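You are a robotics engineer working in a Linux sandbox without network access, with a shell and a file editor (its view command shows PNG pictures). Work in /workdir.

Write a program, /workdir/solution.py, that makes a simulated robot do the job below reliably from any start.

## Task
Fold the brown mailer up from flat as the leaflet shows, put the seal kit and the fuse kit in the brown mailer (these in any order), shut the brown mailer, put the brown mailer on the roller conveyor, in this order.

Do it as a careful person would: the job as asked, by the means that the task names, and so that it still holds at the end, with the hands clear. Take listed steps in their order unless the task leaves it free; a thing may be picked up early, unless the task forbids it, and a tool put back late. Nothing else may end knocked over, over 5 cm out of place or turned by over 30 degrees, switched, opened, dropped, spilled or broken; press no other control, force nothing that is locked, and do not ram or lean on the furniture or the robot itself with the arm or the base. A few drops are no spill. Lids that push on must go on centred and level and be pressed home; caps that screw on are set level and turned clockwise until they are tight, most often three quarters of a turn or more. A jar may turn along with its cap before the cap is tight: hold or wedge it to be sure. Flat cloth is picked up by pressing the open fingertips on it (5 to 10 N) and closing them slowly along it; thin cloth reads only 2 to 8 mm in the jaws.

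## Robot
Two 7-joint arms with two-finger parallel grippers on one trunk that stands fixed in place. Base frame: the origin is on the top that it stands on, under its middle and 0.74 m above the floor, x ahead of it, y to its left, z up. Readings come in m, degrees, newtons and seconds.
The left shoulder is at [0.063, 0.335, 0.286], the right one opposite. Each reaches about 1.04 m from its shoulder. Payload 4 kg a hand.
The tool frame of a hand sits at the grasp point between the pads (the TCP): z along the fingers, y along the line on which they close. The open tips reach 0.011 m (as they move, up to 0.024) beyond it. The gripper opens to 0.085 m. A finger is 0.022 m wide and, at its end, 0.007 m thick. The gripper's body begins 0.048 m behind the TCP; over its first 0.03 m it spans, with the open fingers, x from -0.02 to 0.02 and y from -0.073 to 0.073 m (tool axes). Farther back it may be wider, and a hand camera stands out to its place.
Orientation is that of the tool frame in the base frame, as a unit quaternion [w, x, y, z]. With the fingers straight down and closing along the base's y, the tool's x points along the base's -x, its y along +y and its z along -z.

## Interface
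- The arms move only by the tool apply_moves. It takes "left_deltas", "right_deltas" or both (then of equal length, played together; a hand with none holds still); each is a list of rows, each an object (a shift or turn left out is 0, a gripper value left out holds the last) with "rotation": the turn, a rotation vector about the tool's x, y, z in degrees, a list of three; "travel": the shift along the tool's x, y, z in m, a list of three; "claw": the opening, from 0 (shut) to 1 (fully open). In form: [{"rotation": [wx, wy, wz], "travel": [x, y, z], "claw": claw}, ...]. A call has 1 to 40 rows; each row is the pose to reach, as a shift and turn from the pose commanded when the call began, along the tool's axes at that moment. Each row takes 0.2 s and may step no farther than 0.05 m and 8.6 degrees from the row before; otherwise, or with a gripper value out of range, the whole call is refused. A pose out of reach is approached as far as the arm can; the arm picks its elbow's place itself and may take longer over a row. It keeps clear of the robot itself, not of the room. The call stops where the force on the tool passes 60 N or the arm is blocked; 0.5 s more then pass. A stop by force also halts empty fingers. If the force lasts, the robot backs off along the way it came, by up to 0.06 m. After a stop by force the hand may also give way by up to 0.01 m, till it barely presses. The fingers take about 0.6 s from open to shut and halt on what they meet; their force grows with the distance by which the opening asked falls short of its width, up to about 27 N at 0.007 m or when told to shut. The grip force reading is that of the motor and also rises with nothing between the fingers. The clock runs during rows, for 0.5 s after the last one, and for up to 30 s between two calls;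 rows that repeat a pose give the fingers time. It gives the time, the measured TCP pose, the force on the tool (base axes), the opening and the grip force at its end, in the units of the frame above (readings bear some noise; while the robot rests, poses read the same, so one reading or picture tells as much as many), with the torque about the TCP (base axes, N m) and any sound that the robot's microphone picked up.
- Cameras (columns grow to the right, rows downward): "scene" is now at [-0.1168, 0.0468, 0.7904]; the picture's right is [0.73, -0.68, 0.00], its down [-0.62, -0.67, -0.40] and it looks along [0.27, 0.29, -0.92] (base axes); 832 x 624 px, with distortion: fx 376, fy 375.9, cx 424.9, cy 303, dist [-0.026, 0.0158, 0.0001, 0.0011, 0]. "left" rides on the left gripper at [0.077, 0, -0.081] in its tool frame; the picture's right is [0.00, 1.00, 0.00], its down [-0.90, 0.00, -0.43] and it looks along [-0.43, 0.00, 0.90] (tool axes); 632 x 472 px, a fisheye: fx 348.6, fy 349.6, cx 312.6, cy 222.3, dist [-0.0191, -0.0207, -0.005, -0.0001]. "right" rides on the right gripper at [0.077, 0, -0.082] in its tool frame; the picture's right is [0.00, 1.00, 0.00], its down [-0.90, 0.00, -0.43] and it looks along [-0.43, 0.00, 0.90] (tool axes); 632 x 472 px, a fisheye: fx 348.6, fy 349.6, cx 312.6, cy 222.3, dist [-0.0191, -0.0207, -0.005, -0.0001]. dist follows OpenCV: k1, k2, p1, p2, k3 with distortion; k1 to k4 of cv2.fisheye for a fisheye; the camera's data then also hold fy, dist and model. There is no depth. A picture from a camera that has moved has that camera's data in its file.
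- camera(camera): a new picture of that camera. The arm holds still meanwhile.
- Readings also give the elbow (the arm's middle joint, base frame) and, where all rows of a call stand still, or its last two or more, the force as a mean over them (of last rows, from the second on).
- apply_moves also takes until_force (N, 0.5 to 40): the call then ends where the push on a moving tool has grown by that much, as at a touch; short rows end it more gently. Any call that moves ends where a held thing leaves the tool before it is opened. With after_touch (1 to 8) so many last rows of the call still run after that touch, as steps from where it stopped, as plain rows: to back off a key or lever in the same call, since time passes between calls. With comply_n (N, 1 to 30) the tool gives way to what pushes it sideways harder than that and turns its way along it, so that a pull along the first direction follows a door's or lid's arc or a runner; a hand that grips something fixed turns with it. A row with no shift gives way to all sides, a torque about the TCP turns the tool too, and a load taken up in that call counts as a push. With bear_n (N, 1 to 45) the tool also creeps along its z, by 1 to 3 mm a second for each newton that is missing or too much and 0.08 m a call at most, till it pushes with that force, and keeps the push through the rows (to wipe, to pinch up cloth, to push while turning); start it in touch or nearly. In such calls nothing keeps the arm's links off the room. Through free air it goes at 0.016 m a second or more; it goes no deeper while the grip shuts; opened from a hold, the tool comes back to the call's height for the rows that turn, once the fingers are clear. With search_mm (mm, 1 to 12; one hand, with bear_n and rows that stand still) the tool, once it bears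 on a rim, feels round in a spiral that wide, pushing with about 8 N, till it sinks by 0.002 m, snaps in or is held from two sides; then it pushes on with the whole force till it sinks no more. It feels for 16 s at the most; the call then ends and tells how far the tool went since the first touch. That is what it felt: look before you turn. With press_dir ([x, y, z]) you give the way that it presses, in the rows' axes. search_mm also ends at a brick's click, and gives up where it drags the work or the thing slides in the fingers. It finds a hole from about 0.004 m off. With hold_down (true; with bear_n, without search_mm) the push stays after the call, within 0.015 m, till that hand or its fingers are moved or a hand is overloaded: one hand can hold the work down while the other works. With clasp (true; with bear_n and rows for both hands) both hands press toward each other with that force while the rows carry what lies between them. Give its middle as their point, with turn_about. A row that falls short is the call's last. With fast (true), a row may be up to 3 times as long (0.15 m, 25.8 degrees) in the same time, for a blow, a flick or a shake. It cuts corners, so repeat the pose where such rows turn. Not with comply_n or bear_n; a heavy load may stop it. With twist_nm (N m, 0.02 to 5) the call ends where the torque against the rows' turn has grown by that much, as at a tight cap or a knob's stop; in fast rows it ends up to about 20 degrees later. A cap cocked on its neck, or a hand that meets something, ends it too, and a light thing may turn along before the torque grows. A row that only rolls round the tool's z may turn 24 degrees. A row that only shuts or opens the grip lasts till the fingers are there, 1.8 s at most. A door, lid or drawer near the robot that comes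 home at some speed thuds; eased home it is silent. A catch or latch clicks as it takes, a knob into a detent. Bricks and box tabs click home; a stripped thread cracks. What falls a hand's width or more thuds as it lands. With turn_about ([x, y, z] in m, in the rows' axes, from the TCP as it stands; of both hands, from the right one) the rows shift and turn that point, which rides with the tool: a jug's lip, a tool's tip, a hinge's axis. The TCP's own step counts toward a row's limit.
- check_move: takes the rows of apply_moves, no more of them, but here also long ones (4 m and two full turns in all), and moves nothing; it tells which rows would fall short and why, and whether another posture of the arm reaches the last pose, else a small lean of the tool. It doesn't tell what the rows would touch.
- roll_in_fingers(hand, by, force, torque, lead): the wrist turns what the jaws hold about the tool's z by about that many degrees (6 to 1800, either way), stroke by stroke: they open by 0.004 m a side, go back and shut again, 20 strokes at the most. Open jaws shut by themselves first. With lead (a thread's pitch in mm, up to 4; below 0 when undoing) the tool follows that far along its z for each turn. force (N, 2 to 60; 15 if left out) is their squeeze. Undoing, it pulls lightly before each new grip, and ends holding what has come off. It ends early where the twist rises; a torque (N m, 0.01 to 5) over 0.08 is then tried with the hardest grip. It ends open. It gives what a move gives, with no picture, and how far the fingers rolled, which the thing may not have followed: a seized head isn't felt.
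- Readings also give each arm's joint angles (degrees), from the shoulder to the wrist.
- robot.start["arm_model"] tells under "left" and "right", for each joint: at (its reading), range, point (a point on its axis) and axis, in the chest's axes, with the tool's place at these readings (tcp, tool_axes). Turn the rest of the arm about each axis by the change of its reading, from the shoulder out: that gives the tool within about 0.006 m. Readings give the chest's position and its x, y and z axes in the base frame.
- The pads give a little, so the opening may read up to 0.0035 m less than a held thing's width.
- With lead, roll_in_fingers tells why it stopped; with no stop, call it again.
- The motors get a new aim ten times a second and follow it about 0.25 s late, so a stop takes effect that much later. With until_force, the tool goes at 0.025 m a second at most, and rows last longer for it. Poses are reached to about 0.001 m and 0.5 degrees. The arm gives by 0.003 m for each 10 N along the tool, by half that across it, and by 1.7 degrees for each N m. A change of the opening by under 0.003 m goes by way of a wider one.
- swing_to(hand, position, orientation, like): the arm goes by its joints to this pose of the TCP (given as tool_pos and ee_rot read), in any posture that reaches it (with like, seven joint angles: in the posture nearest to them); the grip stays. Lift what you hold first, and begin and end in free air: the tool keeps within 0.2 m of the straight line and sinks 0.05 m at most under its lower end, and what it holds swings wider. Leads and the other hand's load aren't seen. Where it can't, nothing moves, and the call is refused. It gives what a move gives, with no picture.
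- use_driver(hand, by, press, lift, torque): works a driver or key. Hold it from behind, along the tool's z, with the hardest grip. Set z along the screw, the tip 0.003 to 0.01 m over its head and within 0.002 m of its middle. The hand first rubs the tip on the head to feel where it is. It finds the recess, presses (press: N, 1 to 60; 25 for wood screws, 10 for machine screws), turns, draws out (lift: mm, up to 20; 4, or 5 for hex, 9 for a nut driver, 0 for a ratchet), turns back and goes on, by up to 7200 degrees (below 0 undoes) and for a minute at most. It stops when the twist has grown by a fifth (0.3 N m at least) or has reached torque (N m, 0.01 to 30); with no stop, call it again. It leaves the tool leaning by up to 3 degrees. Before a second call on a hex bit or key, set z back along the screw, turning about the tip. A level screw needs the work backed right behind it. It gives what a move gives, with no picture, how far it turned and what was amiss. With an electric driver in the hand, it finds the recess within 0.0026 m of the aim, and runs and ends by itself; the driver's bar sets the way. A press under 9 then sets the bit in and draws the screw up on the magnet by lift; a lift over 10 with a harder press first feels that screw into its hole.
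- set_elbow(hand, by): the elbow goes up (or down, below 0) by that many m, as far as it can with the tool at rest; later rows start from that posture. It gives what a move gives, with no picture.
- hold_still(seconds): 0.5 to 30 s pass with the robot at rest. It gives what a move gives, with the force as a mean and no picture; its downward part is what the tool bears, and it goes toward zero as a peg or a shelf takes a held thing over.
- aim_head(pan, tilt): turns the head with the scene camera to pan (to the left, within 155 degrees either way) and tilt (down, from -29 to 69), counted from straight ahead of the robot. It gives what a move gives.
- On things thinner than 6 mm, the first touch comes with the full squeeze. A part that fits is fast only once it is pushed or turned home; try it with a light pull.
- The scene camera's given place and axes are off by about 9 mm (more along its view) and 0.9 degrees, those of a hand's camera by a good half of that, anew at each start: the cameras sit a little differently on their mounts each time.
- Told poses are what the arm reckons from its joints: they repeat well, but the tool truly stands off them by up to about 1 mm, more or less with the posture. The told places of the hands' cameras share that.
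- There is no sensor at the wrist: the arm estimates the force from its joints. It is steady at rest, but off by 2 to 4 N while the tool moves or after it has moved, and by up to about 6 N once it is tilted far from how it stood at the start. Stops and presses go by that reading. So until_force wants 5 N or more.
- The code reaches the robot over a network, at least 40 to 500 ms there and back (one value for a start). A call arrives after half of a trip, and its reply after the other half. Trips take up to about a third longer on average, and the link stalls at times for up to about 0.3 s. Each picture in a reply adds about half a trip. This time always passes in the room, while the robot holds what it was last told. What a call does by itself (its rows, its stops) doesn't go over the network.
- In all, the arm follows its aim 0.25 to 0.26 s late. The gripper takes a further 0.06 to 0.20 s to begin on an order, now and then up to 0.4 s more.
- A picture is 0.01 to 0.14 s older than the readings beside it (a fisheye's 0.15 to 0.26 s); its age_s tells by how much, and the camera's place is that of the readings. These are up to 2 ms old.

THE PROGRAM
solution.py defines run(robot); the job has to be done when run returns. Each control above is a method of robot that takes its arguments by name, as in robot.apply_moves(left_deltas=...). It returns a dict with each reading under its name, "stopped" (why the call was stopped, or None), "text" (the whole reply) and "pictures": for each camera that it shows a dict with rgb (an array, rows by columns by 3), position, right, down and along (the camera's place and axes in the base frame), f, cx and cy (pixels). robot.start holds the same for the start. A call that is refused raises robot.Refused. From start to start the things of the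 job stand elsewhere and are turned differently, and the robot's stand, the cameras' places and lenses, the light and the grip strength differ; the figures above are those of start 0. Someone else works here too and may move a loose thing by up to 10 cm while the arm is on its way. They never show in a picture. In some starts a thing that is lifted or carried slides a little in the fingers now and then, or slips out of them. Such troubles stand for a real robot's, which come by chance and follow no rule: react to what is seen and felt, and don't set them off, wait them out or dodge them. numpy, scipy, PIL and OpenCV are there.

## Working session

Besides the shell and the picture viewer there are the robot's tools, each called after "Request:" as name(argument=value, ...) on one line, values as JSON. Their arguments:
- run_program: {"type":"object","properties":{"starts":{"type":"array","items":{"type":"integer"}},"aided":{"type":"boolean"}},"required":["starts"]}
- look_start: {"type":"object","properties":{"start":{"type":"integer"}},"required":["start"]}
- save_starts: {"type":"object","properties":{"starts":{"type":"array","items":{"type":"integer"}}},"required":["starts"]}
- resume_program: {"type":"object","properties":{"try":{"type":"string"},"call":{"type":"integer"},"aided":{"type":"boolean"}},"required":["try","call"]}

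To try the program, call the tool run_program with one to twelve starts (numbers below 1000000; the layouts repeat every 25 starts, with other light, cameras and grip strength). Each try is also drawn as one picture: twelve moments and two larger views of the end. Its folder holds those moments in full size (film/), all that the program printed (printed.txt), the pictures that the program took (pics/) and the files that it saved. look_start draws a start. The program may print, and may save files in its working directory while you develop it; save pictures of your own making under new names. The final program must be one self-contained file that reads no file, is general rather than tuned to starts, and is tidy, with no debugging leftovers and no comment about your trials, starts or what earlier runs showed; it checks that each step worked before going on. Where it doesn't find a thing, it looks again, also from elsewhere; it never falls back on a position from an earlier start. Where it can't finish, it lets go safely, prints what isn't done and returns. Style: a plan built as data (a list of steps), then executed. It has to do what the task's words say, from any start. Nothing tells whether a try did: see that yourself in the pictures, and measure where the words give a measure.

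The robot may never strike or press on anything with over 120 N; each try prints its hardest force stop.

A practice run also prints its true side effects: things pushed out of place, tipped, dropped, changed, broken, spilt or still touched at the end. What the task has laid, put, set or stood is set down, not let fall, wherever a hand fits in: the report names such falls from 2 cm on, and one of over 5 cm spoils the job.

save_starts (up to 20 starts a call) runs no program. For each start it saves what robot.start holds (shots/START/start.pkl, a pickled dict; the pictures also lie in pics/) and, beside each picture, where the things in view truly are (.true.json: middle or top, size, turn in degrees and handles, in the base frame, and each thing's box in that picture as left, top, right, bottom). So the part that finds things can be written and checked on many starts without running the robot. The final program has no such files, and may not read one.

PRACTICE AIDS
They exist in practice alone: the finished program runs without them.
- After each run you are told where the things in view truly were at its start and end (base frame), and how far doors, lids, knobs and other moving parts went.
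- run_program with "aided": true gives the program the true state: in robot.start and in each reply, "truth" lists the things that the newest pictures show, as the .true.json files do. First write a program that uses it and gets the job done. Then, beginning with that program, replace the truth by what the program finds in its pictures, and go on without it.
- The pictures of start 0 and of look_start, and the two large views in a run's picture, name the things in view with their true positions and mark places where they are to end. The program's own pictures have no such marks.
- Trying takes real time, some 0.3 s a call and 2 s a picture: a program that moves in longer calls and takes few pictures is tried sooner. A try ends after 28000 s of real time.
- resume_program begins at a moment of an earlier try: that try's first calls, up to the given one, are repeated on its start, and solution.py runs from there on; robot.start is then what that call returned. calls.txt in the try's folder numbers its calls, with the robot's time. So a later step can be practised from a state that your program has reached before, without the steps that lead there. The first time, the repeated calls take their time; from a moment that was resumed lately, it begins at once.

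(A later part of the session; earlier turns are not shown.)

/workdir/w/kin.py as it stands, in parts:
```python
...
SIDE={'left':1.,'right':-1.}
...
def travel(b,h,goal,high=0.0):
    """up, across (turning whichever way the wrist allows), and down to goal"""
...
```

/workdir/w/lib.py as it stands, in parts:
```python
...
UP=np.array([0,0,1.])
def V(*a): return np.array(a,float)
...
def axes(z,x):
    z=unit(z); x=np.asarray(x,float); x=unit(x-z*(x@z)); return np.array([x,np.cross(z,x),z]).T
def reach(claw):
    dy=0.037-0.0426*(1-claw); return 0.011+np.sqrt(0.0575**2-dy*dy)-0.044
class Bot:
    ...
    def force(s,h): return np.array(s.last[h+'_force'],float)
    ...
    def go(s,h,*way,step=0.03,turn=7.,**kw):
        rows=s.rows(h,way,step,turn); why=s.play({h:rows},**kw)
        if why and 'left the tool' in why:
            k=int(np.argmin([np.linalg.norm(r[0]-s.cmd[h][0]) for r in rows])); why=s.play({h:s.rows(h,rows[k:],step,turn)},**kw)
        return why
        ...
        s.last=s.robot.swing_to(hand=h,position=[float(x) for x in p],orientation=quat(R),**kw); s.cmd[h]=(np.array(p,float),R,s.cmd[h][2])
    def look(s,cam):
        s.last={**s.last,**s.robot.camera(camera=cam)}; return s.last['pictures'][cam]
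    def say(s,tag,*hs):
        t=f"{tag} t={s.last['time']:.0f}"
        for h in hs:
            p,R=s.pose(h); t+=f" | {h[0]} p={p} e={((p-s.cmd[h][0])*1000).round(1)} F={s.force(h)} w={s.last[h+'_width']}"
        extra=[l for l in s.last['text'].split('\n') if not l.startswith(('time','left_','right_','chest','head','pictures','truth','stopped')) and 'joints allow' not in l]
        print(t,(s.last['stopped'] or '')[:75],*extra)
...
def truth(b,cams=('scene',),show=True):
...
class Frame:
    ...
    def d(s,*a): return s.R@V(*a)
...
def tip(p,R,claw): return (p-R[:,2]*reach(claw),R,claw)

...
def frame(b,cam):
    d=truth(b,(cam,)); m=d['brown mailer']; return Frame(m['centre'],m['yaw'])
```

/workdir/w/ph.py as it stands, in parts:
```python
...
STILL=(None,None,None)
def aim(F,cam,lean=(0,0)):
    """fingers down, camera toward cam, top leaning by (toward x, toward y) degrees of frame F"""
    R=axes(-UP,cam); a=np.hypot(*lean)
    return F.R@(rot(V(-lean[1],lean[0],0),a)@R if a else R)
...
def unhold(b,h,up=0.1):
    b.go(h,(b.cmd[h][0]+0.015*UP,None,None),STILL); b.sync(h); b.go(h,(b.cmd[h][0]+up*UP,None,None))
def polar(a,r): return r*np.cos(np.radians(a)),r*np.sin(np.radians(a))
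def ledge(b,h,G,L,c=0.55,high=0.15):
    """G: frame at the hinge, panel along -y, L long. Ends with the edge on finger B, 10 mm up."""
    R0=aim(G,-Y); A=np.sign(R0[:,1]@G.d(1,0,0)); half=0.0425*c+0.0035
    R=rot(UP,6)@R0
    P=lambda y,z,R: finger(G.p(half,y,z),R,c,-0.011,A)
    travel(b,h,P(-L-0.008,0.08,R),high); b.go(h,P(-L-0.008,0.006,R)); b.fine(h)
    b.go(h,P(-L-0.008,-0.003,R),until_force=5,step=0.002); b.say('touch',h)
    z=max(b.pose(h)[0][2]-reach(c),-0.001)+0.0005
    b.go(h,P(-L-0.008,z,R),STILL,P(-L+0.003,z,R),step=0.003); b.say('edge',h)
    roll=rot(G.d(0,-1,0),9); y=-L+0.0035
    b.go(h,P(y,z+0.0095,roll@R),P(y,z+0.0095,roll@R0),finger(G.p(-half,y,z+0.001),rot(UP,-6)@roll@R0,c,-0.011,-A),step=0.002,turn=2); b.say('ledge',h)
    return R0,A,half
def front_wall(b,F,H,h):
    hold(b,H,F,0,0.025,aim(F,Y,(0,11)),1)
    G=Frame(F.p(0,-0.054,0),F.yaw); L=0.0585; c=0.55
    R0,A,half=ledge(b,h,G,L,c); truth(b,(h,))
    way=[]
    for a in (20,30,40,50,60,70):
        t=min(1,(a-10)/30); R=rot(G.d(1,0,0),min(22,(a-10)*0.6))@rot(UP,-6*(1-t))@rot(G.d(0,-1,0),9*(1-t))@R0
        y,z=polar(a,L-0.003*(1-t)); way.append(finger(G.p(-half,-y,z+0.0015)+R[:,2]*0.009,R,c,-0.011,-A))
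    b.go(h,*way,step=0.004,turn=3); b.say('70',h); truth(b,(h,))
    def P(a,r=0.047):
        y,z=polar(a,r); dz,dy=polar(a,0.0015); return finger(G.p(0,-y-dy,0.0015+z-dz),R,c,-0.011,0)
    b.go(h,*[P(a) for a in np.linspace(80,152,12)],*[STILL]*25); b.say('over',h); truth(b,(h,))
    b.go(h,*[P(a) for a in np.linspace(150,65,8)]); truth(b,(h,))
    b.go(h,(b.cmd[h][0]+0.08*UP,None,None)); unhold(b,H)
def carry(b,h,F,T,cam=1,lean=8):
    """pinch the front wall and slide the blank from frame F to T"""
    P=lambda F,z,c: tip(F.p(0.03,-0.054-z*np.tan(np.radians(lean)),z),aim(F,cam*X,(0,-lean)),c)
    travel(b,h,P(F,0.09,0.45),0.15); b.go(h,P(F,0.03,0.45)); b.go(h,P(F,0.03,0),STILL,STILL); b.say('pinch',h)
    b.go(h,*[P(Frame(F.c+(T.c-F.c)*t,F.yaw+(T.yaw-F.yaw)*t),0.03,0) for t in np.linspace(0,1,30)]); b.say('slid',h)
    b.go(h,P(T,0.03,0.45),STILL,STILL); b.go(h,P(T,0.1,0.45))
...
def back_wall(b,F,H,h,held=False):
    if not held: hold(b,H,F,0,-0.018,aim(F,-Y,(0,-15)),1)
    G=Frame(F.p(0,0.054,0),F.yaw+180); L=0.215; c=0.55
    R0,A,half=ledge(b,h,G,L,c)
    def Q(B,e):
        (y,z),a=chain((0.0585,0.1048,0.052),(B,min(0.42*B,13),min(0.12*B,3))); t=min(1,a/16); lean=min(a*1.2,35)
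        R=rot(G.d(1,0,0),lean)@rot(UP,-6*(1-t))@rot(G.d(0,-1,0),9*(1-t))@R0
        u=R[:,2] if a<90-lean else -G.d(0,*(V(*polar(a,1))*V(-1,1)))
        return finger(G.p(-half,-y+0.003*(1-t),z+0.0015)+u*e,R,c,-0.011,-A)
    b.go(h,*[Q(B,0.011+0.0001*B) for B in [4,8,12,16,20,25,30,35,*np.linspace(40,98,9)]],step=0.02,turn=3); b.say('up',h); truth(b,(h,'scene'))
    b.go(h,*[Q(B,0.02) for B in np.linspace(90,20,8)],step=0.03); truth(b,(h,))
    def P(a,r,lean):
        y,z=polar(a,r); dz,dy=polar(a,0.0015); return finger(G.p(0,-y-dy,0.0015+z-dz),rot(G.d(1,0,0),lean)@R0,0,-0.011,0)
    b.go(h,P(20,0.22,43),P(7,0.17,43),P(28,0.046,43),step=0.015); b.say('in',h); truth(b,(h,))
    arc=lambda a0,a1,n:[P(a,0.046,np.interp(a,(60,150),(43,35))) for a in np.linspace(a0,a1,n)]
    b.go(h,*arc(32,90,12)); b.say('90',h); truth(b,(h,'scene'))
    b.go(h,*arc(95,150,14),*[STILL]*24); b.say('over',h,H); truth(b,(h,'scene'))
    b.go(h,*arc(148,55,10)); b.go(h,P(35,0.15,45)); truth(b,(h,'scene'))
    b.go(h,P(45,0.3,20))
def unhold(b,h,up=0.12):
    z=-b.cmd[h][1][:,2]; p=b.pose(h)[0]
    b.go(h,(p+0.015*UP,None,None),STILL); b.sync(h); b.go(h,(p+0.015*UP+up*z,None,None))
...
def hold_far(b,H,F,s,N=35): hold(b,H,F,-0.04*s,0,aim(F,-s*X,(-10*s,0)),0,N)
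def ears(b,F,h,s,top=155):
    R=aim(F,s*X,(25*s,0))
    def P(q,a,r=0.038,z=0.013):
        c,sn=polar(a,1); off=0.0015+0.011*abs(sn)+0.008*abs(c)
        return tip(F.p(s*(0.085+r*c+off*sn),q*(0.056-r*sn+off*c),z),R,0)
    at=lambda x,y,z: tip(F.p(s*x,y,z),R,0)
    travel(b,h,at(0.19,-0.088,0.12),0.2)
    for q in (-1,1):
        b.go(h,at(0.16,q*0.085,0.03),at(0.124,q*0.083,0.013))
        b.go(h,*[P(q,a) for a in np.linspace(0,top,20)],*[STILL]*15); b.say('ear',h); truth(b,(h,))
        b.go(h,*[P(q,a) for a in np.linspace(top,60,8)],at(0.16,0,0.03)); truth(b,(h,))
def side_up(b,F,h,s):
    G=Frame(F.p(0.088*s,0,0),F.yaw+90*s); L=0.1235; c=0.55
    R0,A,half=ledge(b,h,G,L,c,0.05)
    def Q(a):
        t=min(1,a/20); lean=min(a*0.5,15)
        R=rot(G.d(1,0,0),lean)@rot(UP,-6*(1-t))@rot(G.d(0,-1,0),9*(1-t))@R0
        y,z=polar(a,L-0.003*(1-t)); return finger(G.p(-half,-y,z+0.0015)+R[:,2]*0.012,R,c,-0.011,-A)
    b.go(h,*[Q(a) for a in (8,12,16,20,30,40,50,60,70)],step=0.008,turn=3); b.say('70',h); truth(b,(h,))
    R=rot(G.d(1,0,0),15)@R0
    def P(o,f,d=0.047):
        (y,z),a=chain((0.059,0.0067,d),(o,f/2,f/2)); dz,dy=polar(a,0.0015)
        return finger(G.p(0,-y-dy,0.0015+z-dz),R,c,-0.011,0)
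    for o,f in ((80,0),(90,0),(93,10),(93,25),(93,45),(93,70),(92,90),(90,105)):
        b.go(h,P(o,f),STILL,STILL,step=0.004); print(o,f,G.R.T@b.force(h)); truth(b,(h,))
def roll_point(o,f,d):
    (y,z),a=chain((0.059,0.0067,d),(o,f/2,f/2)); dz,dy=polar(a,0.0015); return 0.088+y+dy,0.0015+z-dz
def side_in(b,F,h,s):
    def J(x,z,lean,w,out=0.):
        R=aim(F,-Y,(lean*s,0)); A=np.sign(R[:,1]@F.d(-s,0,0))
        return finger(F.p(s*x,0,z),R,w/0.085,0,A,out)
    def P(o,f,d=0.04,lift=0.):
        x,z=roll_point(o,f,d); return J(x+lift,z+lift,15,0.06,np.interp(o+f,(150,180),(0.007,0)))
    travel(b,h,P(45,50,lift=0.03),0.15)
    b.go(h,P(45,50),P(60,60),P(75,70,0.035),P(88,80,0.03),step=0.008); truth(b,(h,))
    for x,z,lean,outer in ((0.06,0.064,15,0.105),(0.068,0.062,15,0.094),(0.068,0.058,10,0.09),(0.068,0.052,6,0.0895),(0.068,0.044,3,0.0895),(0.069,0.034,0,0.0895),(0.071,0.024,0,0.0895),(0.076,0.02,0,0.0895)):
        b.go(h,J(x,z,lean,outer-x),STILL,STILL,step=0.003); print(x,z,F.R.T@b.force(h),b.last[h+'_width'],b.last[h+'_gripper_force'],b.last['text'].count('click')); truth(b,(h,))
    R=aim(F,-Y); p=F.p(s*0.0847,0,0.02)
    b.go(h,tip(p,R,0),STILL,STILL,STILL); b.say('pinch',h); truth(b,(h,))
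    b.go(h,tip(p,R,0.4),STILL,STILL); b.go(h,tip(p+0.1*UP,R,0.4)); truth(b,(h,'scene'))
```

Request:
resume_program(try="012_start22", call=14, aided=true)

```text
start 22: the program ran to its end; ended at 503 s after 53 calls; force stops 0; side effects: mailer is still touched; picture: runs/021_start22/film.png
truly, at the start (base frame, m): brown mailer middle [0.217, 0.152, 0.002], turned 112.0 degrees; seal kit middle [0.292, -0.174, 0.009], turned -92.0 degrees; brown mailer inside top [0.214, 0.15, 0.003], turned 112.0 degrees; fuse kit middle [0.153, -0.103, 0.009], turned -75.0 degrees; roller conveyor top [0.135, 0.575, 0.05], turned 90.0 degrees; brown mailer left front ear middle [0.334, 0.081, 0.002], turned to -0.0 degrees (shut 90.0, open 0.0); brown mailer left wall top middle [0.273, 0.012, 0.002], turned to 0.0 degrees (shut 90.0, open 0.0); brown mailer left inner wall middle [0.285, -0.018, 0.002], turned to 0.0 degrees (shut 90.0, open 0.0); brown mailer left outer wall middle [0.261, 0.042, 0.002], turned to -0.0 degrees (shut 90.0, open 0.0); brown mailer front wall middle [0.295, 0.183, 0.002], turned to 0.0 degrees (shut 90.0, open 0.0); first dispatch roller middle [0.337, 0.575, 0.038], turned to 0.0 degrees (shut 0.0, open 360.0); second dispatch roller middle [0.306, 0.575, 0.038], turned to 0.0 degrees (shut 0.0, open 360.0); third dispatch roller middle [0.275, 0.575, 0.038], turned to 0.0 degrees (shut 0.0, open 360.0); brown mailer left back ear middle [0.181, 0.02, 0.002], turned to 0.0 degrees (shut 90.0, open 0.0); fourth dispatch roller middle [0.244, 0.575, 0.038], turned to 0.0 degrees (shut 0.0, open 360.0); fifth dispatch roller middle [0.213, 0.575, 0.038], turned to 0.0 degrees (shut 0.0, open 360.0)
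truly, at the end (base frame, m): brown mailer middle [0.216, 0.155, 0.002], turned 112.0 degrees; seal kit middle [0.292, -0.174, 0.009], turned -92.0 degrees; brown mailer inside top [0.212, 0.153, 0.003], turned 112.0 degrees; fuse kit middle [0.153, -0.103, 0.009], turned -75.0 degrees; brown mailer front wall middle [0.265, 0.174, 0.031], turned to 93.2 degrees (shut 90.0, open 0.0); brown mailer back wall middle [0.138, 0.124, 0.002], turned to 0.1 degrees (shut 90.0, open 0.0); brown mailer left front ear middle [0.316, 0.082, 0.03], turned to -34.2 degrees (shut 90.0, open 0.0); brown mailer right front ear middle [0.238, 0.276, 0.03], turned to -34.2 degrees (shut 90.0, open 0.0); brown mailer right outer wall middle [0.172, 0.264, 0.002], turned to 0.1 degrees (shut 90.0, open 0.0); brown mailer left outer wall middle [0.26, 0.045, 0.002], turned to 0.1 degrees (shut 90.0, open 0.0); brown mailer right back ear middle [0.1, 0.225, 0.002], turned to 0.1 degrees (shut 90.0, open 0.0); brown mailer left back ear middle [0.18, 0.023, 0.002], turned to 0.1 degrees (shut 90.0, open 0.0); brown mailer lid middle [0.062, 0.093, 0.002], turned to -0.1 degrees (shut 90.0, open 0.0); brown mailer right wall top middle [0.16, 0.295, 0.002], turned to -0.1 degrees (shut 90.0, open 0.0); brown mailer left wall top middle [0.272, 0.015, 0.002], turned to -0.1 degrees (shut 90.0, open 0.0); brown mailer left lid wing middle [0.099, 0.002, 0.002], turned to -0.0 degrees (shut 90.0, open 0.0)
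truly, parts that move: brown mailer left front ear turns from 90 (shut) to 0 (open) degrees: -0 at the start, -61.2 to -0 on the way, -34.2 at the end; brown mailer left wall top turns from 90 (shut) to 0 (open) degrees: 0 at the start, -0.1 to 0 on the way, -0.1 at the end; brown mailer left inner wall turns from 90 (shut) to 0 (open) degrees: 0 at the start, 0 to 0 on the way, 0 at the end; brown mailer left outer wall turns from 90 (shut) to 0 (open) degrees: -0 at the start, -0 to 0.1 on the way, 0.1 at the end; brown mailer front wall turns from 90 (shut) to 0 (open) degrees: 0 at the start, 0 to 155.6 on the way, 93.2 at the end; first dispatch roller turns from 0 (shut) to 360 (open) degrees: 0 at the start, 0 to 0 on the way, 0 at the end; second dispatch roller turns from 0 (shut) to 360 (open) degrees: 0 at the start, 0 to 0 on the way, 0 at the end; third dispatch roller turns from 0 (shut) to 360 (open) degrees: 0 at the start, 0 to 0 on the way, 0 at the end
152 0 (146.3, -26.4) [ 8.3  6.4 10.2] -> (77.0, -9.7) (77.0, -9.7)
152 10 (148.1, -32.9) [ 9.7  5.4 12.7] -> (88.2, -15.8) (88.1, -15.7)
152 30 (149.4, -38.7) [5.6 4.4 9.8] -> (89.3, -19.9) (89.3, -19.9)
152 60 (149.3, -38.6) [3.8 4.2 9.1] -> (89.3, -20.0) (89.3, -20.0)
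152 120 (149.3, -38.4) [5.8 4.3 8.1] -> (89.3, -20.0) (89.3, -19.9)
158 5 (155.3, -59.7) [ 6.   4.8 13.9] -> (92.4, -31.3) (92.4, -31.3)
158 60 (155.6, -61.2) [ 6.1  4.2 10.5] -> (93.2, -34.2) (93.2, -34.2)
```

```bash
cd /workdir
python3 - <<'E'
s=open('w/ph.py').read()
s=s.replace("b.go(h,*[P(a) for a in np.linspace(80,152,12)],*[STILL]*25); b.say('over',h); truth(b,(h,))\n    b.go(h,*[P(a) for a in np.linspace(150,65,8)]); truth(b,(h,))",
 "b.go(h,*[P(a) for a in np.linspace(80,157,12)]); b.wait(15); b.say('over',h); truth(b,(h,))\n    b.go(h,*[P(a) for a in np.linspace(150,70,8)]); truth(b,(h,))")
s=s.replace("def carry(b,h,F,T,cam=1,lean=8)","def carry(b,h,F,T,cam=1,lean=2)")
s=s.replace("b.go(h,*arc(32,90,12)); b.say('90',h); truth(b,(h,'scene'))\n    b.go(h,*arc(95,150,14),*[STILL]*24); b.say('over',h,H); truth(b,(h,'scene'))\n    b.go(h,*arc(148,55,10)); b.go(h,P(35,0.15,45)); truth(b,(h,'scene'))",
 "b.go(h,*arc(32,166,28)); b.wait(15); b.say('over',h,H); truth(b,(h,))\n    b.go(h,*arc(160,55,10)); b.go(h,P(25,0.06,43),P(8,0.17,43)); truth(b,(h,))")
s=s.replace("b.go(h,P(45,0.3,20))","b.go(h,P(15,0.27,35),P(45,0.33,20))")
s=s.replace("b.say('up',h); truth(b,(h,'scene'))","b.say('up',h)").replace("step=0.03); truth(b,(h,))","step=0.03)").replace("b.say('in',h); truth(b,(h,))","b.say('in',h)")
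s=s.replace("R0,A,half=ledge(b,h,G,L,c); truth(b,(h,))","R0,A,half=ledge(b,h,G,L,c)").replace("b.say('70',h); truth(b,(h,))","pass")
s=s.replace("; b.say('touch',h)","").replace("; b.say('edge',h)","")
i=s.index('def ears'); j=s.index('def side_up')
s=s[:i]+'''def ears(b,F,h,s,top=155):
    R=aim(F,-Y,(45*s,0))
    def P(q,a,r=0.038,z=0.009):
        c,sn=polar(a,1); off=0.0015+0.005*abs(sn)+0.011*abs(c)
        return tip(F.p(s*(0.085+r*c+off*sn),q*(0.054-r*sn+off*c),z),R,0)
    at=lambda x,y,z: tip(F.p(s*x,y,z),R,0)
    travel(b,h,at(0.19,-0.1,0.1),0.2)
    for q in (-1,1):
        b.go(h,at(0.16,q*0.1,0.02),at(0.113,q*0.1,0.009))
        b.go(h,*[P(q,a) for a in np.linspace(-20,top,22)],*[STILL]*15); b.say('ear',h); truth(b,(h,))
        b.go(h,*[P(q,a) for a in np.linspace(top,70,8)],at(0.16,0,0.02))
    truth(b,(h,)); b.go(h,at(0.19,0,0.1))
'''+s[j:]
i=s.index("    for o,f in ((80,0)"); j=s.index('def roll_point')
s=s[:i]+'''    b.go(h,*[P(*a) for a in ((80,0),(90,0),(93,10),(93,25),(93,45),(93,60,0.04),(93,70,0.03),(93,80,0.022),(93,90,0.018))],STILL,STILL,step=0.005); b.say('fold',h); truth(b,(h,))
    p=b.cmd[h][0]; b.go(h,(p+F.d(0,0,0.04),None,None),(p+F.d(0.03*s,0,0.06),None,None),(p+F.d(0.09*s,0,0.06),None,None),step=0.01); truth(b,(h,))
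'''+s[j:]
open('w/ph.py','w').write(s)
s=open('w/lib.py').read()
s=s.replace("    def look(s,cam):","    def wait(s,t): s.last=s.robot.hold_still(seconds=t)\n    def look(s,cam):")
open('w/lib.py','w').write(s)
E
cat > w/e1.py <<'E'
def park(b,h): travel(b,h,(V(0.42,0.35*SIDE[h],0.3),axes(-UP,X),0))
def run(robot):
    b=Bot(robot)
    F=frame(b,'scene')
    front_wall(b,F,'right','left')
    F=frame(b,'left'); park(b,'left')
    carry(b,'right',F,Frame((0.26,0.08),-45))
    F=frame(b,'right')
    back_wall(b,F,'right','left')
    park(b,'left'); unhold(b,'right',0.15); F=frame(b,'right'); park(b,'right')
    hold_far(b,'left',F,1)
    ears(b,F,'right',1)
    side_up(b,F,'right',1)
    side_in(b,F,'right',1)
E
w/mk
```

```text
(no output)
```

Request:
run_program(starts=[22], aided=true)

```text
start 22: the program ran to its end; ended at 265 s after 111 calls; force stops 0; side effects: mailer is still touched; picture: runs/022_start22/film.png
truly, at the start (base frame, m): brown mailer middle [0.217, 0.152, 0.002], turned 112.0 degrees; seal kit middle [0.292, -0.174, 0.009], turned -92.0 degrees; brown mailer inside top [0.214, 0.15, 0.003], turned 112.0 degrees; fuse kit middle [0.153, -0.103, 0.009], turned -75.0 degrees; roller conveyor top [0.135, 0.575, 0.05], turned 90.0 degrees; brown mailer left front ear middle [0.334, 0.081, 0.002], turned to -0.0 degrees (shut 90.0, open 0.0); brown mailer left wall top middle [0.273, 0.012, 0.002], turned to 0.0 degrees (shut 90.0, open 0.0); brown mailer left inner wall middle [0.285, -0.018, 0.002], turned to 0.0 degrees (shut 90.0, open 0.0); brown mailer left outer wall middle [0.261, 0.042, 0.002], turned to -0.0 degrees (shut 90.0, open 0.0); brown mailer front wall middle [0.295, 0.183, 0.002], turned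 to 0.0 degrees (shut 90.0, open 0.0); first dispatch roller middle [0.337, 0.575, 0.038], turned to 0.0 degrees (shut 0.0, open 360.0); second dispatch roller middle [0.306, 0.575, 0.038], turned to 0.0 degrees (shut 0.0, open 360.0); third dispatch roller middle [0.275, 0.575, 0.038], turned to 0.0 degrees (shut 0.0, open 360.0); brown mailer left back ear middle [0.181, 0.02, 0.002], turned to 0.0 degrees (shut 90.0, open 0.0); fourth dispatch roller middle [0.244, 0.575, 0.038], turned to 0.0 degrees (shut 0.0, open 360.0); fifth dispatch roller middle [0.213, 0.575, 0.038], turned to 0.0 degrees (shut 0.0, open 360.0)
truly, at the end (base frame, m): brown mailer middle [0.261, 0.078, 0.002], turned -45.0 degrees; seal kit middle [0.292, -0.174, 0.009], turned -92.0 degrees; brown mailer inside top [0.264, 0.081, 0.003], turned -45.0 degrees; fuse kit middle [0.134, -0.109, 0.009], turned -49.0 degrees; roller conveyor top [0.135, 0.575, 0.05], turned 90.0 degrees; brown mailer front wall middle [0.222, 0.039, 0.031], turned to 86.1 degrees (shut 90.0, open 0.0); brown mailer back wall middle [0.301, 0.118, 0.031], turned to 86.0 degrees (shut 90.0, open 0.0); brown mailer right inner wall middle [0.331, 0.008, 0.071], turned to 35.1 degrees (shut 90.0, open 0.0); brown mailer left outer wall middle [0.178, 0.162, 0.002], turned to 0.1 degrees (shut 90.0, open 0.0); brown mailer left front ear middle [0.139, 0.106, 0.029], turned to -27.3 degrees (shut 90.0, open 0.0); brown mailer left back ear middle [0.24, 0.202, 0.028], turned to -40.6 degrees (shut 90.0, open 0.0); brown mailer right wall top middle [0.349, -0.009, 0.051], turned to 57.8 degrees (shut 90.0, open 0.0); brown mailer right lid wing middle [0.399, 0.076, 0.098], turned to 0.0 degrees (shut 90.0,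 open 0.0); brown mailer left wall top middle [0.155, 0.185, 0.002], turned to -0.0 degrees (shut 90.0, open 0.0); brown mailer right back ear middle [0.345, 0.04, 0.031], turned to 86.4 degrees (shut 90.0, open 0.0); brown mailer right front ear middle [0.299, -0.006, 0.031], turned to 86.9 degrees (shut 90.0, open 0.0)
truly, parts that move: brown mailer left front ear turns from 90 (shut) to 0 (open) degrees: -0 at the start, -51.1 to -0 on the way, -27.3 at the end; brown mailer left wall top turns from 90 (shut) to 0 (open) degrees: 0 at the start, 0 to 0 on the way, -0 at the end; brown mailer left inner wall turns from 90 (shut) to 0 (open) degrees: 0 at the start, 0 to 0 on the way, -0 at the end; brown mailer left outer wall turns from 90 (shut) to 0 (open) degrees: -0 at the start, -0 to 0.5 on the way, 0.1 at the end; brown mailer front wall turns from 90 (shut) to 0 (open) degrees: 0 at the start, 0 to 152.6 on the way, 86.1 at the end; first dispatch roller turns from 0 (shut) to 360 (open) degrees: 0 at the start, 0 to 0 on the way, 0 at the end; second dispatch roller turns from 0 (shut) to 360 (open) degrees: 0 at the start, 0 to 0 on the way, 0 at the end; third dispatch roller turns from 0 (shut) to 360 (open) degrees: 0 at the start, 0 to 0 on the way, 0 at the end
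0.0 
   T [0.261, 0.079, 0.002] -45.0 0 B=90 F=86 LBe=-41 LFe=-27 Lo=0 Lt=0 lid=-41 RBe=-41 RFe=153 Ri=-0 Ro=0 Rt=-0
ear t=203 | r p=[0.3306 0.0455 0.0266] e=[-0.4 -0.7  0.5] F=[-0.5 -0.1 -1.5] w=0.0 
   T [0.261, 0.079, 0.002] -45.0 0 B=86 F=86 LBe=-41 LFe=-27 Lo=0 Lt=-0 RBe=152 RFe=87 Ri=-0 Rw=0 Ro=0 Rt=-0
   T [0.261, 0.079, 0.002] -45.0 0 B=85 F=86 LBe=-41 LFe=-27 Lo=0 Lt=-0 lid=-41 RBe=86 RFe=87 Ri=-0 Ro=0 Rt=-0
ledge t=221 | r p=[ 0.418  -0.0837  0.0275] e=[ 4.  -3.6  0.9] F=[ 6.  -7.4  0. ] w=0.046 
fold t=232 | r p=[0.3163 0.0248 0.0854] e=[0.1 0.  1.9] F=[-0.5 -1.1  4.7] w=0.0464 
   T [0.261, 0.079, 0.002] -45.0 0 B=85 F=86 LBe=-41 LFe=-27 Lo=0 Lt=-0 RBe=87 RFe=88 Ri=9 Rw=0 Ro=76 Rt=94
   T [0.261, 0.079, 0.002] -45.0 0 B=85 F=86 LBe=-41 LFe=-27 Lo=0 Lt=-0 lid=-41 RBe=86 RFe=87 Ri=1 Rw=0 Rt=48
   T [0.261, 0.079, 0.002] -45.0 0 B=85 F=86 LBe=-41 LFe=-27 Lo=0 Lt=-0 RBe=88 RFe=89 Ri=5 Rw=0 Ro=84 Rt=76
0.06 0.064 [-0.2121 -0.3536  2.    ] 0.0456 0.4 0
   T [0.261, 0.079, 0.002] -45.0 0 B=85 F=86 LBe=-41 LFe=-27 Lo=0 Lt=-0 RBe=88 RFe=88 Ri=7 Rw=0 Ro=81 Rt=89
0.068 0.062 [-0.3536 -0.495   1.2   ] 0.0254 1.5 0
   T [0.261, 0.079, 0.002] -45.0 0 B=85 F=86 LBe=-41 LFe=-27 Lo=0 Lt=-0 RBe=89 RFe=89 Ri=6 Rw=0 Ro=87 Rt=88
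0.068 0.058 [ 0.1414 -0.4243  2.3   ] 0.0222 2.2 0
   T [0.261, 0.079, 0.002] -45.0 0 B=85 F=86 LBe=-41 LFe=-27 Lo=0 Lt=-0 RBe=90 RFe=90 Ri=6 Rw=0 Ro=90 Rt=93
0.068 0.052 [0.7778 1.3435 2.9   ] 0.0222 1.2 0
   T [0.261, 0.078, 0.002] -45.0 0 B=86 F=86 LBe=-41 LFe=-27 Lo=0 Lt=-0 RBe=90 RFe=90 Ri=17 Rw=0 Ro=90 Rt=96
0.068 0.044 [ 1.6263 -0.495   9.    ] 0.0226 1.6 0
   T [0.261, 0.078, 0.002] -45.0 0 B=86 F=86 LBe=-41 LFe=-27 Lo=0 Lt=-0 RBe=90 RFe=90 Ri=30 Rw=0 Ro=90 Rt=99
0.069 0.034 [1.9799 0.     6.6   ] 0.0215 2.5 0
   T [0.261, 0.078, 0.002] -45.0 0 B=86 F=86 LBe=-41 LFe=-27 Lo=0 Lt=-0 RBe=90 RFe=90 Ri=52 Rw=0 Ro=90 Rt=99
0.071 0.024 [-0.2828  0.4243 12.4   ] 0.0211 5.5 0
   T [0.261, 0.078, 0.002] -45.0 0 B=86 F=86 LBe=-41 LFe=-27 Lo=0 Lt=-0 RBe=90 RFe=90 Ri=60 Rw=0 Ro=90 Rt=98
0.076 0.02 [-0.6364 -1.6263 18.4   ] 0.0199 15.9 0
   T [0.261, 0.078, 0.002] -45.0 0 B=86 F=86 LBe=-41 LFe=-27 Lo=0 Lt=-0 RBe=89 RFe=89 Ri=64 Rw=0 Ro=89 Rt=97
pinch t=261 | r p=[0.3199 0.023  0.0534] e=[-1.   2.9  9.2] F=[-5.3  1.2 20.6] w=0.0199 
   T [0.261, 0.078, 0.002] -45.0 0 B=86 F=86 LBe=-41 LFe=-27 Lo=0 Lt=-0 RBe=89 RFe=89 Ri=64 Rw=0 Ro=89 Rt=97
   T [0.261, 0.078, 0.002] -45.0 0 B=86 F=86 LBe=-41 LFe=-27 Lo=0 Lt=-0 RBe=86 RFe=87 Ri=35 Rw=0 Ro=52 Rt=58
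```

```bash
cd /workdir; grep -n '' runs/022_start22/calls.txt | sed -n 78,92p | tr '\n' ';'; cat runs/022_start22/printed.txt | head -22 | cut -c1-170; python3 - <<'E'
s=open('w/ph.py').read()
i=s.index("    for x,z,lean,outer in")
s=s[:i]+'''    b.go(h,*[J(x,z,lean,outer-x) for x,z,lean,outer in ((0.06,0.064,15,0.105),(0.062,0.06,14,0.094),(0.062,0.054,9,0.09),(0.06,0.044,4,0.0895),(0.059,0.034,0,0.0895))],step=0.003); truth(b,(h,))
    for x,z in ((0.06,0.028),(0.065,0.028),(0.07,0.029),(0.075,0.03),(0.08,0.031)):
        b.go(h,J(x,z,0,0.0895-x),STILL,STILL,step=0.003); print(x,z,F.R.T@b.force(h),b.last[h+'_width'],b.last[h+'_gripper_force'],b.last['text'].count('click')); truth(b,(h,))
    R=aim(F,-Y); p=F.p(s*0.0847,0,0.029)
    b.go(h,tip(p,R,0),STILL,STILL,STILL); b.say('pinch',h); truth(b,(h,))
    b.go(h,tip(p,R,0.4),STILL,STILL); b.go(h,tip(p+0.1*UP,R,0.4)); truth(b,(h,'scene'))
'''
open('w/ph.py','w').write(s)
E
cat > w/e1.py <<'E'
def run(robot):
    b=Bot(robot); F=Frame((0.261,0.079),-45)
    side_in(b,F,'right',1)
E
w/mk
```

```text
78:78 215.6 s apply_moves;79:79 217.4 s apply_moves;80:80 220.6 s apply_moves;81:81 225.6 s apply_moves;82:82 232.2 s apply_moves;83:83 232.2 s camera;84:84 235.9 s apply_moves;85:85 236.0 s camera;86:86 239.6 s apply_moves;87:87 243.6 s apply_moves;88:88 243.7 s camera;89:89 245.3 s apply_moves;90:90 245.4 s camera;91:91 246.7 s apply_moves;92:92 246.7 s camera;   T [0.217, 0.152, 0.002] 112.0 0 F=0 LBe=0 LFe=-0 Li=0 Lo=-0 Lt=0
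hold t=8 | r p=[0.1921 0.1427 0.0155] e=[0. 0. 0.] F=[-1.1 -8.  30.7] w=0.0854 
ledge t=24 | l p=[0.3351 0.1948 0.0269] e=[ 2.8  1.6 -0. ] F=[5.6 5.5 1.2] w=0.0468 
over t=47 | l p=[0.2459 0.1634 0.0399] e=[1.4 0.3 2.7] F=[4.6 3.3 9.2] w=0.0476 
   T [0.217, 0.152, 0.002] 112.0 0 B=0 F=153 LBe=0 LFe=-51 Lo=0 Lt=-0 lid=-0 RBe=0 RFe=-51 Rw=-0 Ro=0 Rt=-0
   T [0.217, 0.152, 0.002] 112.0 0 B=0 F=91 LBe=0 LFe=-28 Lo=0 Lt=-0 lid=-0 RBe=0 RFe=-28 Rw=-0 Ro=0 Rt=-0
   T [0.217, 0.153, 0.002] 112.0 0 B=0 F=91 LBe=0 LFe=-28 Lw=-0 Lo=0 lid=-0 RBe=0 RFe=-28 Rw=-0 Ro=0 Rt=-0
pinch t=64 | r p=[0.2581 0.2009 0.052 ] e=[ 0.5 -0.9 -2.2] F=[-0.4  0.8 -0.7] w=0.0027 
slid t=70 | r p=[0.2411 0.0194 0.0531] e=[-0.6  0.1 -1.1] F=[-1.8 -0.1 -0.5] w=0.0027 
   T [0.261, 0.079, 0.002] -45.0 0 B=0 F=88 LBe=0 LFe=-28 Lo=0 Lt=0 RBe=0 RFe=-28 Ri=-0 Ro=0 Rt=-0
hold t=88 | r p=[0.2455 0.0644 0.0159] e=[0. 0. 0.] F=[-4.4 -6.7 29.3] w=0.0854 
ledge t=101 | l p=[0.464  0.2759 0.0268] e=[2.3 3.2 0.7] F=[6.4 7.  1.8] w=0.0464 
up t=108 | l p=[0.273  0.0912 0.197 ] e=[-0.1  0.1 -0.2] F=[ 2.6  1.7 -0.6] w=0.0464 
in t=116 | l p=[0.3464 0.1635 0.0316] e=[ 0.6 -0.3 -0.4] F=[1.7 2.2 0.6] w=0.0 
over t=138 | l p=[0.2874 0.1041 0.0371] e=[3.3 2.  9.5] F=[ 5.8 10.4 25.7] w=0.0 | r p=[0.2459 0.0656 0.0157] e=[ 0.4  1.2 -0.2] F=[-3.7 -6.7 30.2] w=0.0862 
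   T [0.261, 0.08, 0.002] -45.0 0 B=159 F=88 LBe=-72 LFe=-27 Lw=0 Lo=0 lid=-76 RBe=-72 RFe=-27 Rw=0 tuck=1
   T [0.261, 0.08, 0.002] -45.0 0 B=90 F=88 LBe=-41 LFe=-27 Lo=0 Lt=0 lid=-41 RBe=-41 RFe=-27 Ro=0 Rt=-0
   T [0.261, 0.08, 0.002] -45.0 0 B=90 F=88 LBe=-41 LFe=-27 Lw=0 Lo=0 lid=-41 RFe=-27 Rw=0 Ro=0 tuck=1
hold t=175 | l p=[0.2323 0.1081 0.0276] e=[0. 0. 0.] F=[ 0.6  5.  36.1] w=0.0 
ear t=190 | r p=[0.2943 0.0095 0.0264] e=[-0.5 -0.5  0.3] F=[ 1.1 -1.8 -1.3] w=0.0 
   T [0.261, 0.079, 0.002] -45.0 0 B=90 F=86 LBe=-41 LFe=-27 Lo=0 Lt=0 lid=-41 RBe=-41 RFe=153 Ri=-0 Ro=0 Rt=-0
ear t=203 | r p=[0.3306 0.0455 0.0266] e=[-0.4 -0.7  0.5] F=[-0.5 -0.1 -1.5] w=0.0 
```

Request:
resume_program(try="022_start22", call=84, aided=true)

```text
start 22: the program ran to its end; ended at 260 s after 21 calls; force stops 0; side effects: mailer is still touched; picture: runs/023_start22/film.png
truly, at the start (base frame, m): brown mailer middle [0.217, 0.152, 0.002], turned 112.0 degrees; seal kit middle [0.292, -0.174, 0.009], turned -92.0 degrees; brown mailer inside top [0.214, 0.15, 0.003], turned 112.0 degrees; fuse kit middle [0.153, -0.103, 0.009], turned -75.0 degrees; roller conveyor top [0.135, 0.575, 0.05], turned 90.0 degrees; brown mailer left front ear middle [0.334, 0.081, 0.002], turned to -0.0 degrees (shut 90.0, open 0.0); brown mailer left wall top middle [0.273, 0.012, 0.002], turned to 0.0 degrees (shut 90.0, open 0.0); brown mailer left inner wall middle [0.285, -0.018, 0.002], turned to 0.0 degrees (shut 90.0, open 0.0); brown mailer left outer wall middle [0.261, 0.042, 0.002], turned to -0.0 degrees (shut 90.0, open 0.0); brown mailer front wall middle [0.295, 0.183, 0.002], turned to 0.0 degrees (shut 90.0, open 0.0); first dispatch roller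 middle [0.337, 0.575, 0.038], turned to 0.0 degrees (shut 0.0, open 360.0); second dispatch roller middle [0.306, 0.575, 0.038], turned to 0.0 degrees (shut 0.0, open 360.0); third dispatch roller middle [0.275, 0.575, 0.038], turned to 0.0 degrees (shut 0.0, open 360.0); brown mailer left back ear middle [0.181, 0.02, 0.002], turned to 0.0 degrees (shut 90.0, open 0.0); fourth dispatch roller middle [0.244, 0.575, 0.038], turned to 0.0 degrees (shut 0.0, open 360.0); fifth dispatch roller middle [0.213, 0.575, 0.038], turned to 0.0 degrees (shut 0.0, open 360.0)
truly, at the end (base frame, m): brown mailer middle [0.261, 0.078, 0.002], turned -45.0 degrees; seal kit middle [0.292, -0.174, 0.009], turned -92.0 degrees; brown mailer inside top [0.264, 0.081, 0.003], turned -45.0 degrees; fuse kit middle [0.134, -0.109, 0.009], turned -49.0 degrees; roller conveyor top [0.135, 0.575, 0.05], turned 90.0 degrees; brown mailer front wall middle [0.222, 0.039, 0.031], turned to 86.1 degrees (shut 90.0, open 0.0); brown mailer back wall middle [0.301, 0.117, 0.031], turned to 86.0 degrees (shut 90.0, open 0.0); brown mailer left outer wall middle [0.178, 0.162, 0.002], turned to 0.1 degrees (shut 90.0, open 0.0); brown mailer right inner wall middle [0.329, 0.01, 0.066], turned to 47.2 degrees (shut 90.0, open 0.0); brown mailer left front ear middle [0.139, 0.106, 0.029], turned to -27.3 degrees (shut 90.0, open 0.0); brown mailer left back ear middle [0.24, 0.201, 0.029], turned to -40.6 degrees (shut 90.0, open 0.0); brown mailer right wall top middle [0.349, -0.01, 0.051], turned to 57.5 degrees (shut 90.0, open 0.0); brown mailer right lid wing middle [0.398, 0.075, 0.098], turned to 0.0 degrees (shut 90.0, open 0.0); brown mailer left wall top middle [0.155, 0.185, 0.002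], turned to -0.0 degrees (shut 90.0, open 0.0); brown mailer right back ear middle [0.345, 0.039, 0.031], turned to 86.4 degrees (shut 90.0, open 0.0); brown mailer right front ear middle [0.299, -0.006, 0.031], turned to 86.9 degrees (shut 90.0, open 0.0)
truly, parts that move: brown mailer left front ear turns from 90 (shut) to 0 (open) degrees: -0 at the start, -51.1 to -0 on the way, -27.3 at the end; brown mailer left wall top turns from 90 (shut) to 0 (open) degrees: 0 at the start, 0 to 0 on the way, -0 at the end; brown mailer left inner wall turns from 90 (shut) to 0 (open) degrees: 0 at the start, 0 to 0 on the way, -0 at the end; brown mailer left outer wall turns from 90 (shut) to 0 (open) degrees: -0 at the start, -0 to 0.5 on the way, 0.1 at the end; brown mailer front wall turns from 90 (shut) to 0 (open) degrees: 0 at the start, 0 to 152.6 on the way, 86.1 at the end; first dispatch roller turns from 0 (shut) to 360 (open) degrees: 0 at the start, 0 to 0 on the way, 0 at the end; second dispatch roller turns from 0 (shut) to 360 (open) degrees: 0 at the start, 0 to 0 on the way, 0 at the end; third dispatch roller turns from 0 (shut) to 360 (open) degrees: 0 at the start, 0 to 0 on the way, 0 at the end
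   T [0.261, 0.079, 0.002] -45.0 0 B=85 F=86 LBe=-41 LFe=-27 Lo=0 RBe=88 RFe=89 Ri=5 Rw=0 Ro=84 Rt=76
   T [0.261, 0.079, 0.002] -45.0 0 B=86 F=86 LBe=-41 LFe=-27 Lo=0 RBe=90 RFe=90 Ri=41 Rw=0 Ro=90 Rt=99
0.06 0.028 [0.3536 1.6263 2.4   ] 0.0296 1.9 0
   T [0.261, 0.078, 0.002] -45.0 0 B=86 F=86 LBe=-41 LFe=-27 Lo=0 RBe=90 RFe=90 Ri=48 Rw=0 Ro=90 Rt=99
0.065 0.028 [0.7071 0.7071 2.3   ] 0.025 2.9 0
   T [0.261, 0.078, 0.002] -45.0 0 B=86 F=86 LBe=-41 LFe=-27 Lo=0 RBe=90 RFe=90 Ri=55 Rw=0 Ro=90 Rt=99
0.07 0.029 [-0.8485  1.6971 -1.1   ] 0.0211 6.4 0
   T [0.261, 0.078, 0.002] -45.0 0 B=86 F=86 LBe=-41 LFe=-27 Lo=0 RBe=90 RFe=90 Ri=61 Rw=0 Ro=90 Rt=98
0.075 0.03 [-2.2627  1.5556 -2.    ] 0.0199 14.9 0
   T [0.261, 0.078, 0.002] -45.0 0 B=86 F=86 LBe=-41 LFe=-27 Lo=0 RBe=89 RFe=89 Ri=66 Rw=0 Ro=89 Rt=95
0.08 0.031 [-3.182  -0.0707 -2.1   ] 0.0164 19.2 0
   T [0.261, 0.078, 0.002] -45.0 0 B=86 F=86 LBe=-41 LFe=-27 Lo=0 RBe=89 RFe=89 Ri=87 Rw=0 Ro=89 Rt=81
pinch t=257 | r p=[0.3198 0.0201 0.0542] e=[-1.1  1.   1. ] F=[-1.6  3.   3.9] w=0.016 
   T [0.261, 0.078, 0.002] -45.0 0 B=86 F=86 LBe=-41 LFe=-27 Lo=0 RBe=89 RFe=89 Ri=88 Rw=0 Ro=89 Rt=80
   T [0.261, 0.078, 0.002] -45.0 0 B=86 F=86 LBe=-41 LFe=-27 Lo=0 Lt=-0 RBe=86 RFe=87 Ri=47 Rw=0 Rt=58
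```

```bash
cd /workdir; python3 - <<'E'
s=open('w/ph.py').read()
i=s.index("    for x,z in ((0.06,0.028)")
s=s[:i]+'''    b.go(h,J(0.058,0.014,0,0.0315),step=0.003); truth(b,(h,))
    R=aim(F,-Y)
    for z,w in ((0.015,0.024),(0.016,0.016),(0.017,0.008),(0.018,0),(0.020,0),(0.023,0)):
        wm=max(min(w+0.004,b.last[h+'_width']),0.0097)
        b.go(h,(F.p(s*(0.0895-wm/2),0,z+reach(wm/0.085)),R,w/0.085),STILL,STILL,step=0.003); print(z,w,F.R.T@b.force(h),b.last[h+'_width'],b.last[h+'_gripper_force']); b.say('',h); truth(b,(h,))
    p=F.p(s*0.0847,0,0.023)
    b.go(h,tip(p,R,0.4),STILL,STILL); b.go(h,tip(p+0.1*UP,R,0.4)); truth(b,(h,'scene'))
'''
open('w/ph.py','w').write(s)
E
w/mk
```

```text
(no output)
```

Request:
resume_program(try="022_start22", call=84, aided=true)

```text
start 22: the program ran to its end; ended at 262 s after 23 calls; force stops 0; side effects: mailer is still touched; picture: runs/024_start22/film.png
truly, at the start (base frame, m): brown mailer middle [0.217, 0.152, 0.002], turned 112.0 degrees; seal kit middle [0.292, -0.174, 0.009], turned -92.0 degrees; brown mailer inside top [0.214, 0.15, 0.003], turned 112.0 degrees; fuse kit middle [0.153, -0.103, 0.009], turned -75.0 degrees; roller conveyor top [0.135, 0.575, 0.05], turned 90.0 degrees; brown mailer left front ear middle [0.334, 0.081, 0.002], turned to -0.0 degrees (shut 90.0, open 0.0); brown mailer left wall top middle [0.273, 0.012, 0.002], turned to 0.0 degrees (shut 90.0, open 0.0); brown mailer left inner wall middle [0.285, -0.018, 0.002], turned to 0.0 degrees (shut 90.0, open 0.0); brown mailer left outer wall middle [0.261, 0.042, 0.002], turned to -0.0 degrees (shut 90.0, open 0.0); brown mailer front wall middle [0.295, 0.183, 0.002], turned to 0.0 degrees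 (shut 90.0, open 0.0); first dispatch roller middle [0.337, 0.575, 0.038], turned to 0.0 degrees (shut 0.0, open 360.0); second dispatch roller middle [0.306, 0.575, 0.038], turned to 0.0 degrees (shut 0.0, open 360.0); third dispatch roller middle [0.275, 0.575, 0.038], turned to 0.0 degrees (shut 0.0, open 360.0); brown mailer left back ear middle [0.181, 0.02, 0.002], turned to 0.0 degrees (shut 90.0, open 0.0); fourth dispatch roller middle [0.244, 0.575, 0.038], turned to 0.0 degrees (shut 0.0, open 360.0); fifth dispatch roller middle [0.213, 0.575, 0.038], turned to 0.0 degrees (shut 0.0, open 360.0)
truly, at the end (base frame, m): brown mailer middle [0.261, 0.078, 0.002], turned -45.0 degrees; seal kit middle [0.292, -0.174, 0.009], turned -92.0 degrees; brown mailer inside top [0.264, 0.081, 0.003], turned -45.0 degrees; fuse kit middle [0.134, -0.109, 0.009], turned -49.0 degrees; roller conveyor top [0.135, 0.575, 0.05], turned 90.0 degrees; brown mailer front wall middle [0.222, 0.039, 0.031], turned to 86.1 degrees (shut 90.0, open 0.0); brown mailer back wall middle [0.301, 0.118, 0.031], turned to 86.4 degrees (shut 90.0, open 0.0); brown mailer left outer wall middle [0.178, 0.162, 0.002], turned to 0.9 degrees (shut 90.0, open 0.0); brown mailer right wall top middle [0.321, 0.018, 0.062], turned to 69.5 degrees (shut 90.0, open 0.0); brown mailer left front ear middle [0.139, 0.107, 0.029], turned to -27.3 degrees (shut 90.0, open 0.0); brown mailer left back ear middle [0.239, 0.201, 0.029], turned to -40.6 degrees (shut 90.0, open 0.0); brown mailer right lid wing middle [0.398, 0.075, 0.098], turned to 0.0 degrees (shut 90.0, open 0.0); brown mailer right inner wall middle [0.319, 0.021, 0.034], turned to 109.0 degrees (shut 90.0, open 0.0); brown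 mailer left wall top middle [0.155, 0.185, 0.003], turned to -0.0 degrees (shut 90.0, open 0.0); brown mailer right outer wall middle [0.324, 0.015, 0.031], turned to 89.8 degrees (shut 90.0, open 0.0); brown mailer right back ear middle [0.344, 0.04, 0.031], turned to 89.5 degrees (shut 90.0, open 0.0)
truly, parts that move: brown mailer left front ear turns from 90 (shut) to 0 (open) degrees: -0 at the start, -27.3 to -0 on the way, -27.3 at the end; brown mailer left wall top turns from 90 (shut) to 0 (open) degrees: 0 at the start, 0 to 0 on the way, -0 at the end; brown mailer left inner wall turns from 90 (shut) to 0 (open) degrees: 0 at the start, 0 to 0 on the way, 0 at the end; brown mailer left outer wall turns from 90 (shut) to 0 (open) degrees: -0 at the start, -0 to 1.3 on the way, 0.9 at the end; brown mailer front wall turns from 90 (shut) to 0 (open) degrees: 0 at the start, 0 to 86.1 on the way, 86.1 at the end; first dispatch roller turns from 0 (shut) to 360 (open) degrees: 0 at the start, 0 to 0 on the way, 0 at the end; second dispatch roller turns from 0 (shut) to 360 (open) degrees: 0 at the start, 0 to 0 on the way, 0 at the end; third dispatch roller turns from 0 (shut) to 360 (open) degrees: 0 at the start, 0 to 0 on the way, 0 at the end
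   T [0.261, 0.079, 0.002] -45.0 0 B=85 F=86 LBe=-41 LFe=-27 Lo=0 RBe=88 RFe=89 Ri=5 Rw=0 Ro=84 Rt=76
   T [0.261, 0.079, 0.002] -45.0 0 B=86 F=86 LBe=-41 LFe=-27 Lo=0 RBe=92 RFe=90 Ri=40 Rw=0 Ro=90 Rt=99
   T [0.261, 0.078, 0.002] -45.0 0 B=86 F=86 LBe=-41 LFe=-27 Lo=0 Lt=-0 RBe=90 RFe=90 Ri=55 Ro=90 Rt=98
0.015 0.024 [ 1.5556 -0.2828  0.    ] 0.0265 5.0
 t=251 | r p=[0.3154 0.0245 0.0377] e=[ 1.  -1.1 -1.2] F=[ 0.9 -1.3  0. ] w=0.0265 
   T [0.261, 0.078, 0.002] -45.0 0 B=86 F=86 LBe=-41 LFe=-27 Lo=0 Lt=-0 RBe=90 RFe=90 Ri=62 Ro=90 Rt=98
0.016 0.016 [ 3.1113  0.9899 -4.    ] 0.0203 13.9
 t=253 | r p=[0.3179 0.0222 0.0396] e=[ 0.7 -0.6 -0.7] F=[ 2.9 -1.5 -4. ] w=0.0203 
   T [0.261, 0.078, 0.002] -45.0 0 B=86 F=86 LBe=-41 LFe=-27 Lo=0 RBe=89 RFe=89 Ri=84 Rw=0 Ro=89 Rt=83
0.017 0.008 [ 2.4042 -0.4243  0.4   ] 0.0109 9.1
 t=255 | r p=[0.321  0.0192 0.0412] e=[ 1.  -0.8 -0.3] F=[ 1.4 -2.   0.4] w=0.0109 
   T [0.261, 0.078, 0.002] -45.0 0 B=86 F=86 LBe=-41 LFe=-27 Lo=0 RBe=90 RFe=90 Ri=109 Rw=0 Ro=90 Rt=70
0.018 0 [ 2.6163  0.2121 -5.    ] 0.0094 22.1
 t=256 | r p=[0.3214 0.0188 0.0412] e=[ 0.5 -0.3 -1.3] F=[ 2.  -1.7 -5. ] w=0.0094 
   T [0.261, 0.078, 0.002] -45.0 0 B=86 F=86 LBe=-41 LFe=-27 Lo=0 RBe=90 RFe=90 Ri=110 Rw=0 Ro=90 Rt=70
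0.02 0 [ 2.8284  2.2627 -7.5   ] 0.0094 22.8
 t=258 | r p=[0.3213 0.0187 0.0417] e=[ 0.4 -0.4 -2.8] F=[ 3.6 -0.4 -7.5] w=0.0094 
   T [0.261, 0.078, 0.002] -45.0 0 B=86 F=86 LBe=-41 LFe=-27 Lo=0 RBe=90 RFe=90 Ri=110 Rw=0 Ro=90 Rt=70
0.023 0 [ 1.9799  1.6971 -9.8   ] 0.0094 22.2
 t=259 | r p=[0.3208 0.0187 0.0438] e=[-0.1 -0.4 -3.7] F=[ 2.6 -0.2 -9.8] w=0.0094 
   T [0.261, 0.078, 0.003] -45.0 1 B=86 F=86 LBe=-41 LFe=-27 Lo=1 RBe=90 RFe=90 Ri=110 Rw=0 Ro=90 Rt=70
   T [0.261, 0.078, 0.002] -45.0 0 B=86 F=86 LBe=-41 LFe=-27 Lo=1 Lt=-0 RBe=90 Ri=109 Rw=0 Ro=90 Rt=70
```

```bash
cd /workdir; tail -3 runs/024_start22/calls.txt
cat > w/e1.py <<'E'
def run(robot):
    b=Bot(robot); F=Frame((0.261,0.078),-45); h='right'; s=1
    R=aim(F,-Y)
    b.go(h,tip(F.p(0.083,0,0.09),R,0),STILL,STILL)
    for z in (0.064,0.061,0.058,0.055,0.052):
        b.go(h,tip(F.p(0.083,0,z),R,0),STILL,STILL,step=0.004); b.say(str(z),h); truth(b,(h,))
    print(b.last['text'][:600]); b.go(h,tip(F.p(0.083,0,0.12),R,0.6)); print(b.last['text'][:1500]); print(b.last.keys()); truth(b,(h,))
E
w/mk
```

```text
105 261.5 s apply_moves
106 261.6 s camera
107 261.7 s camera
```

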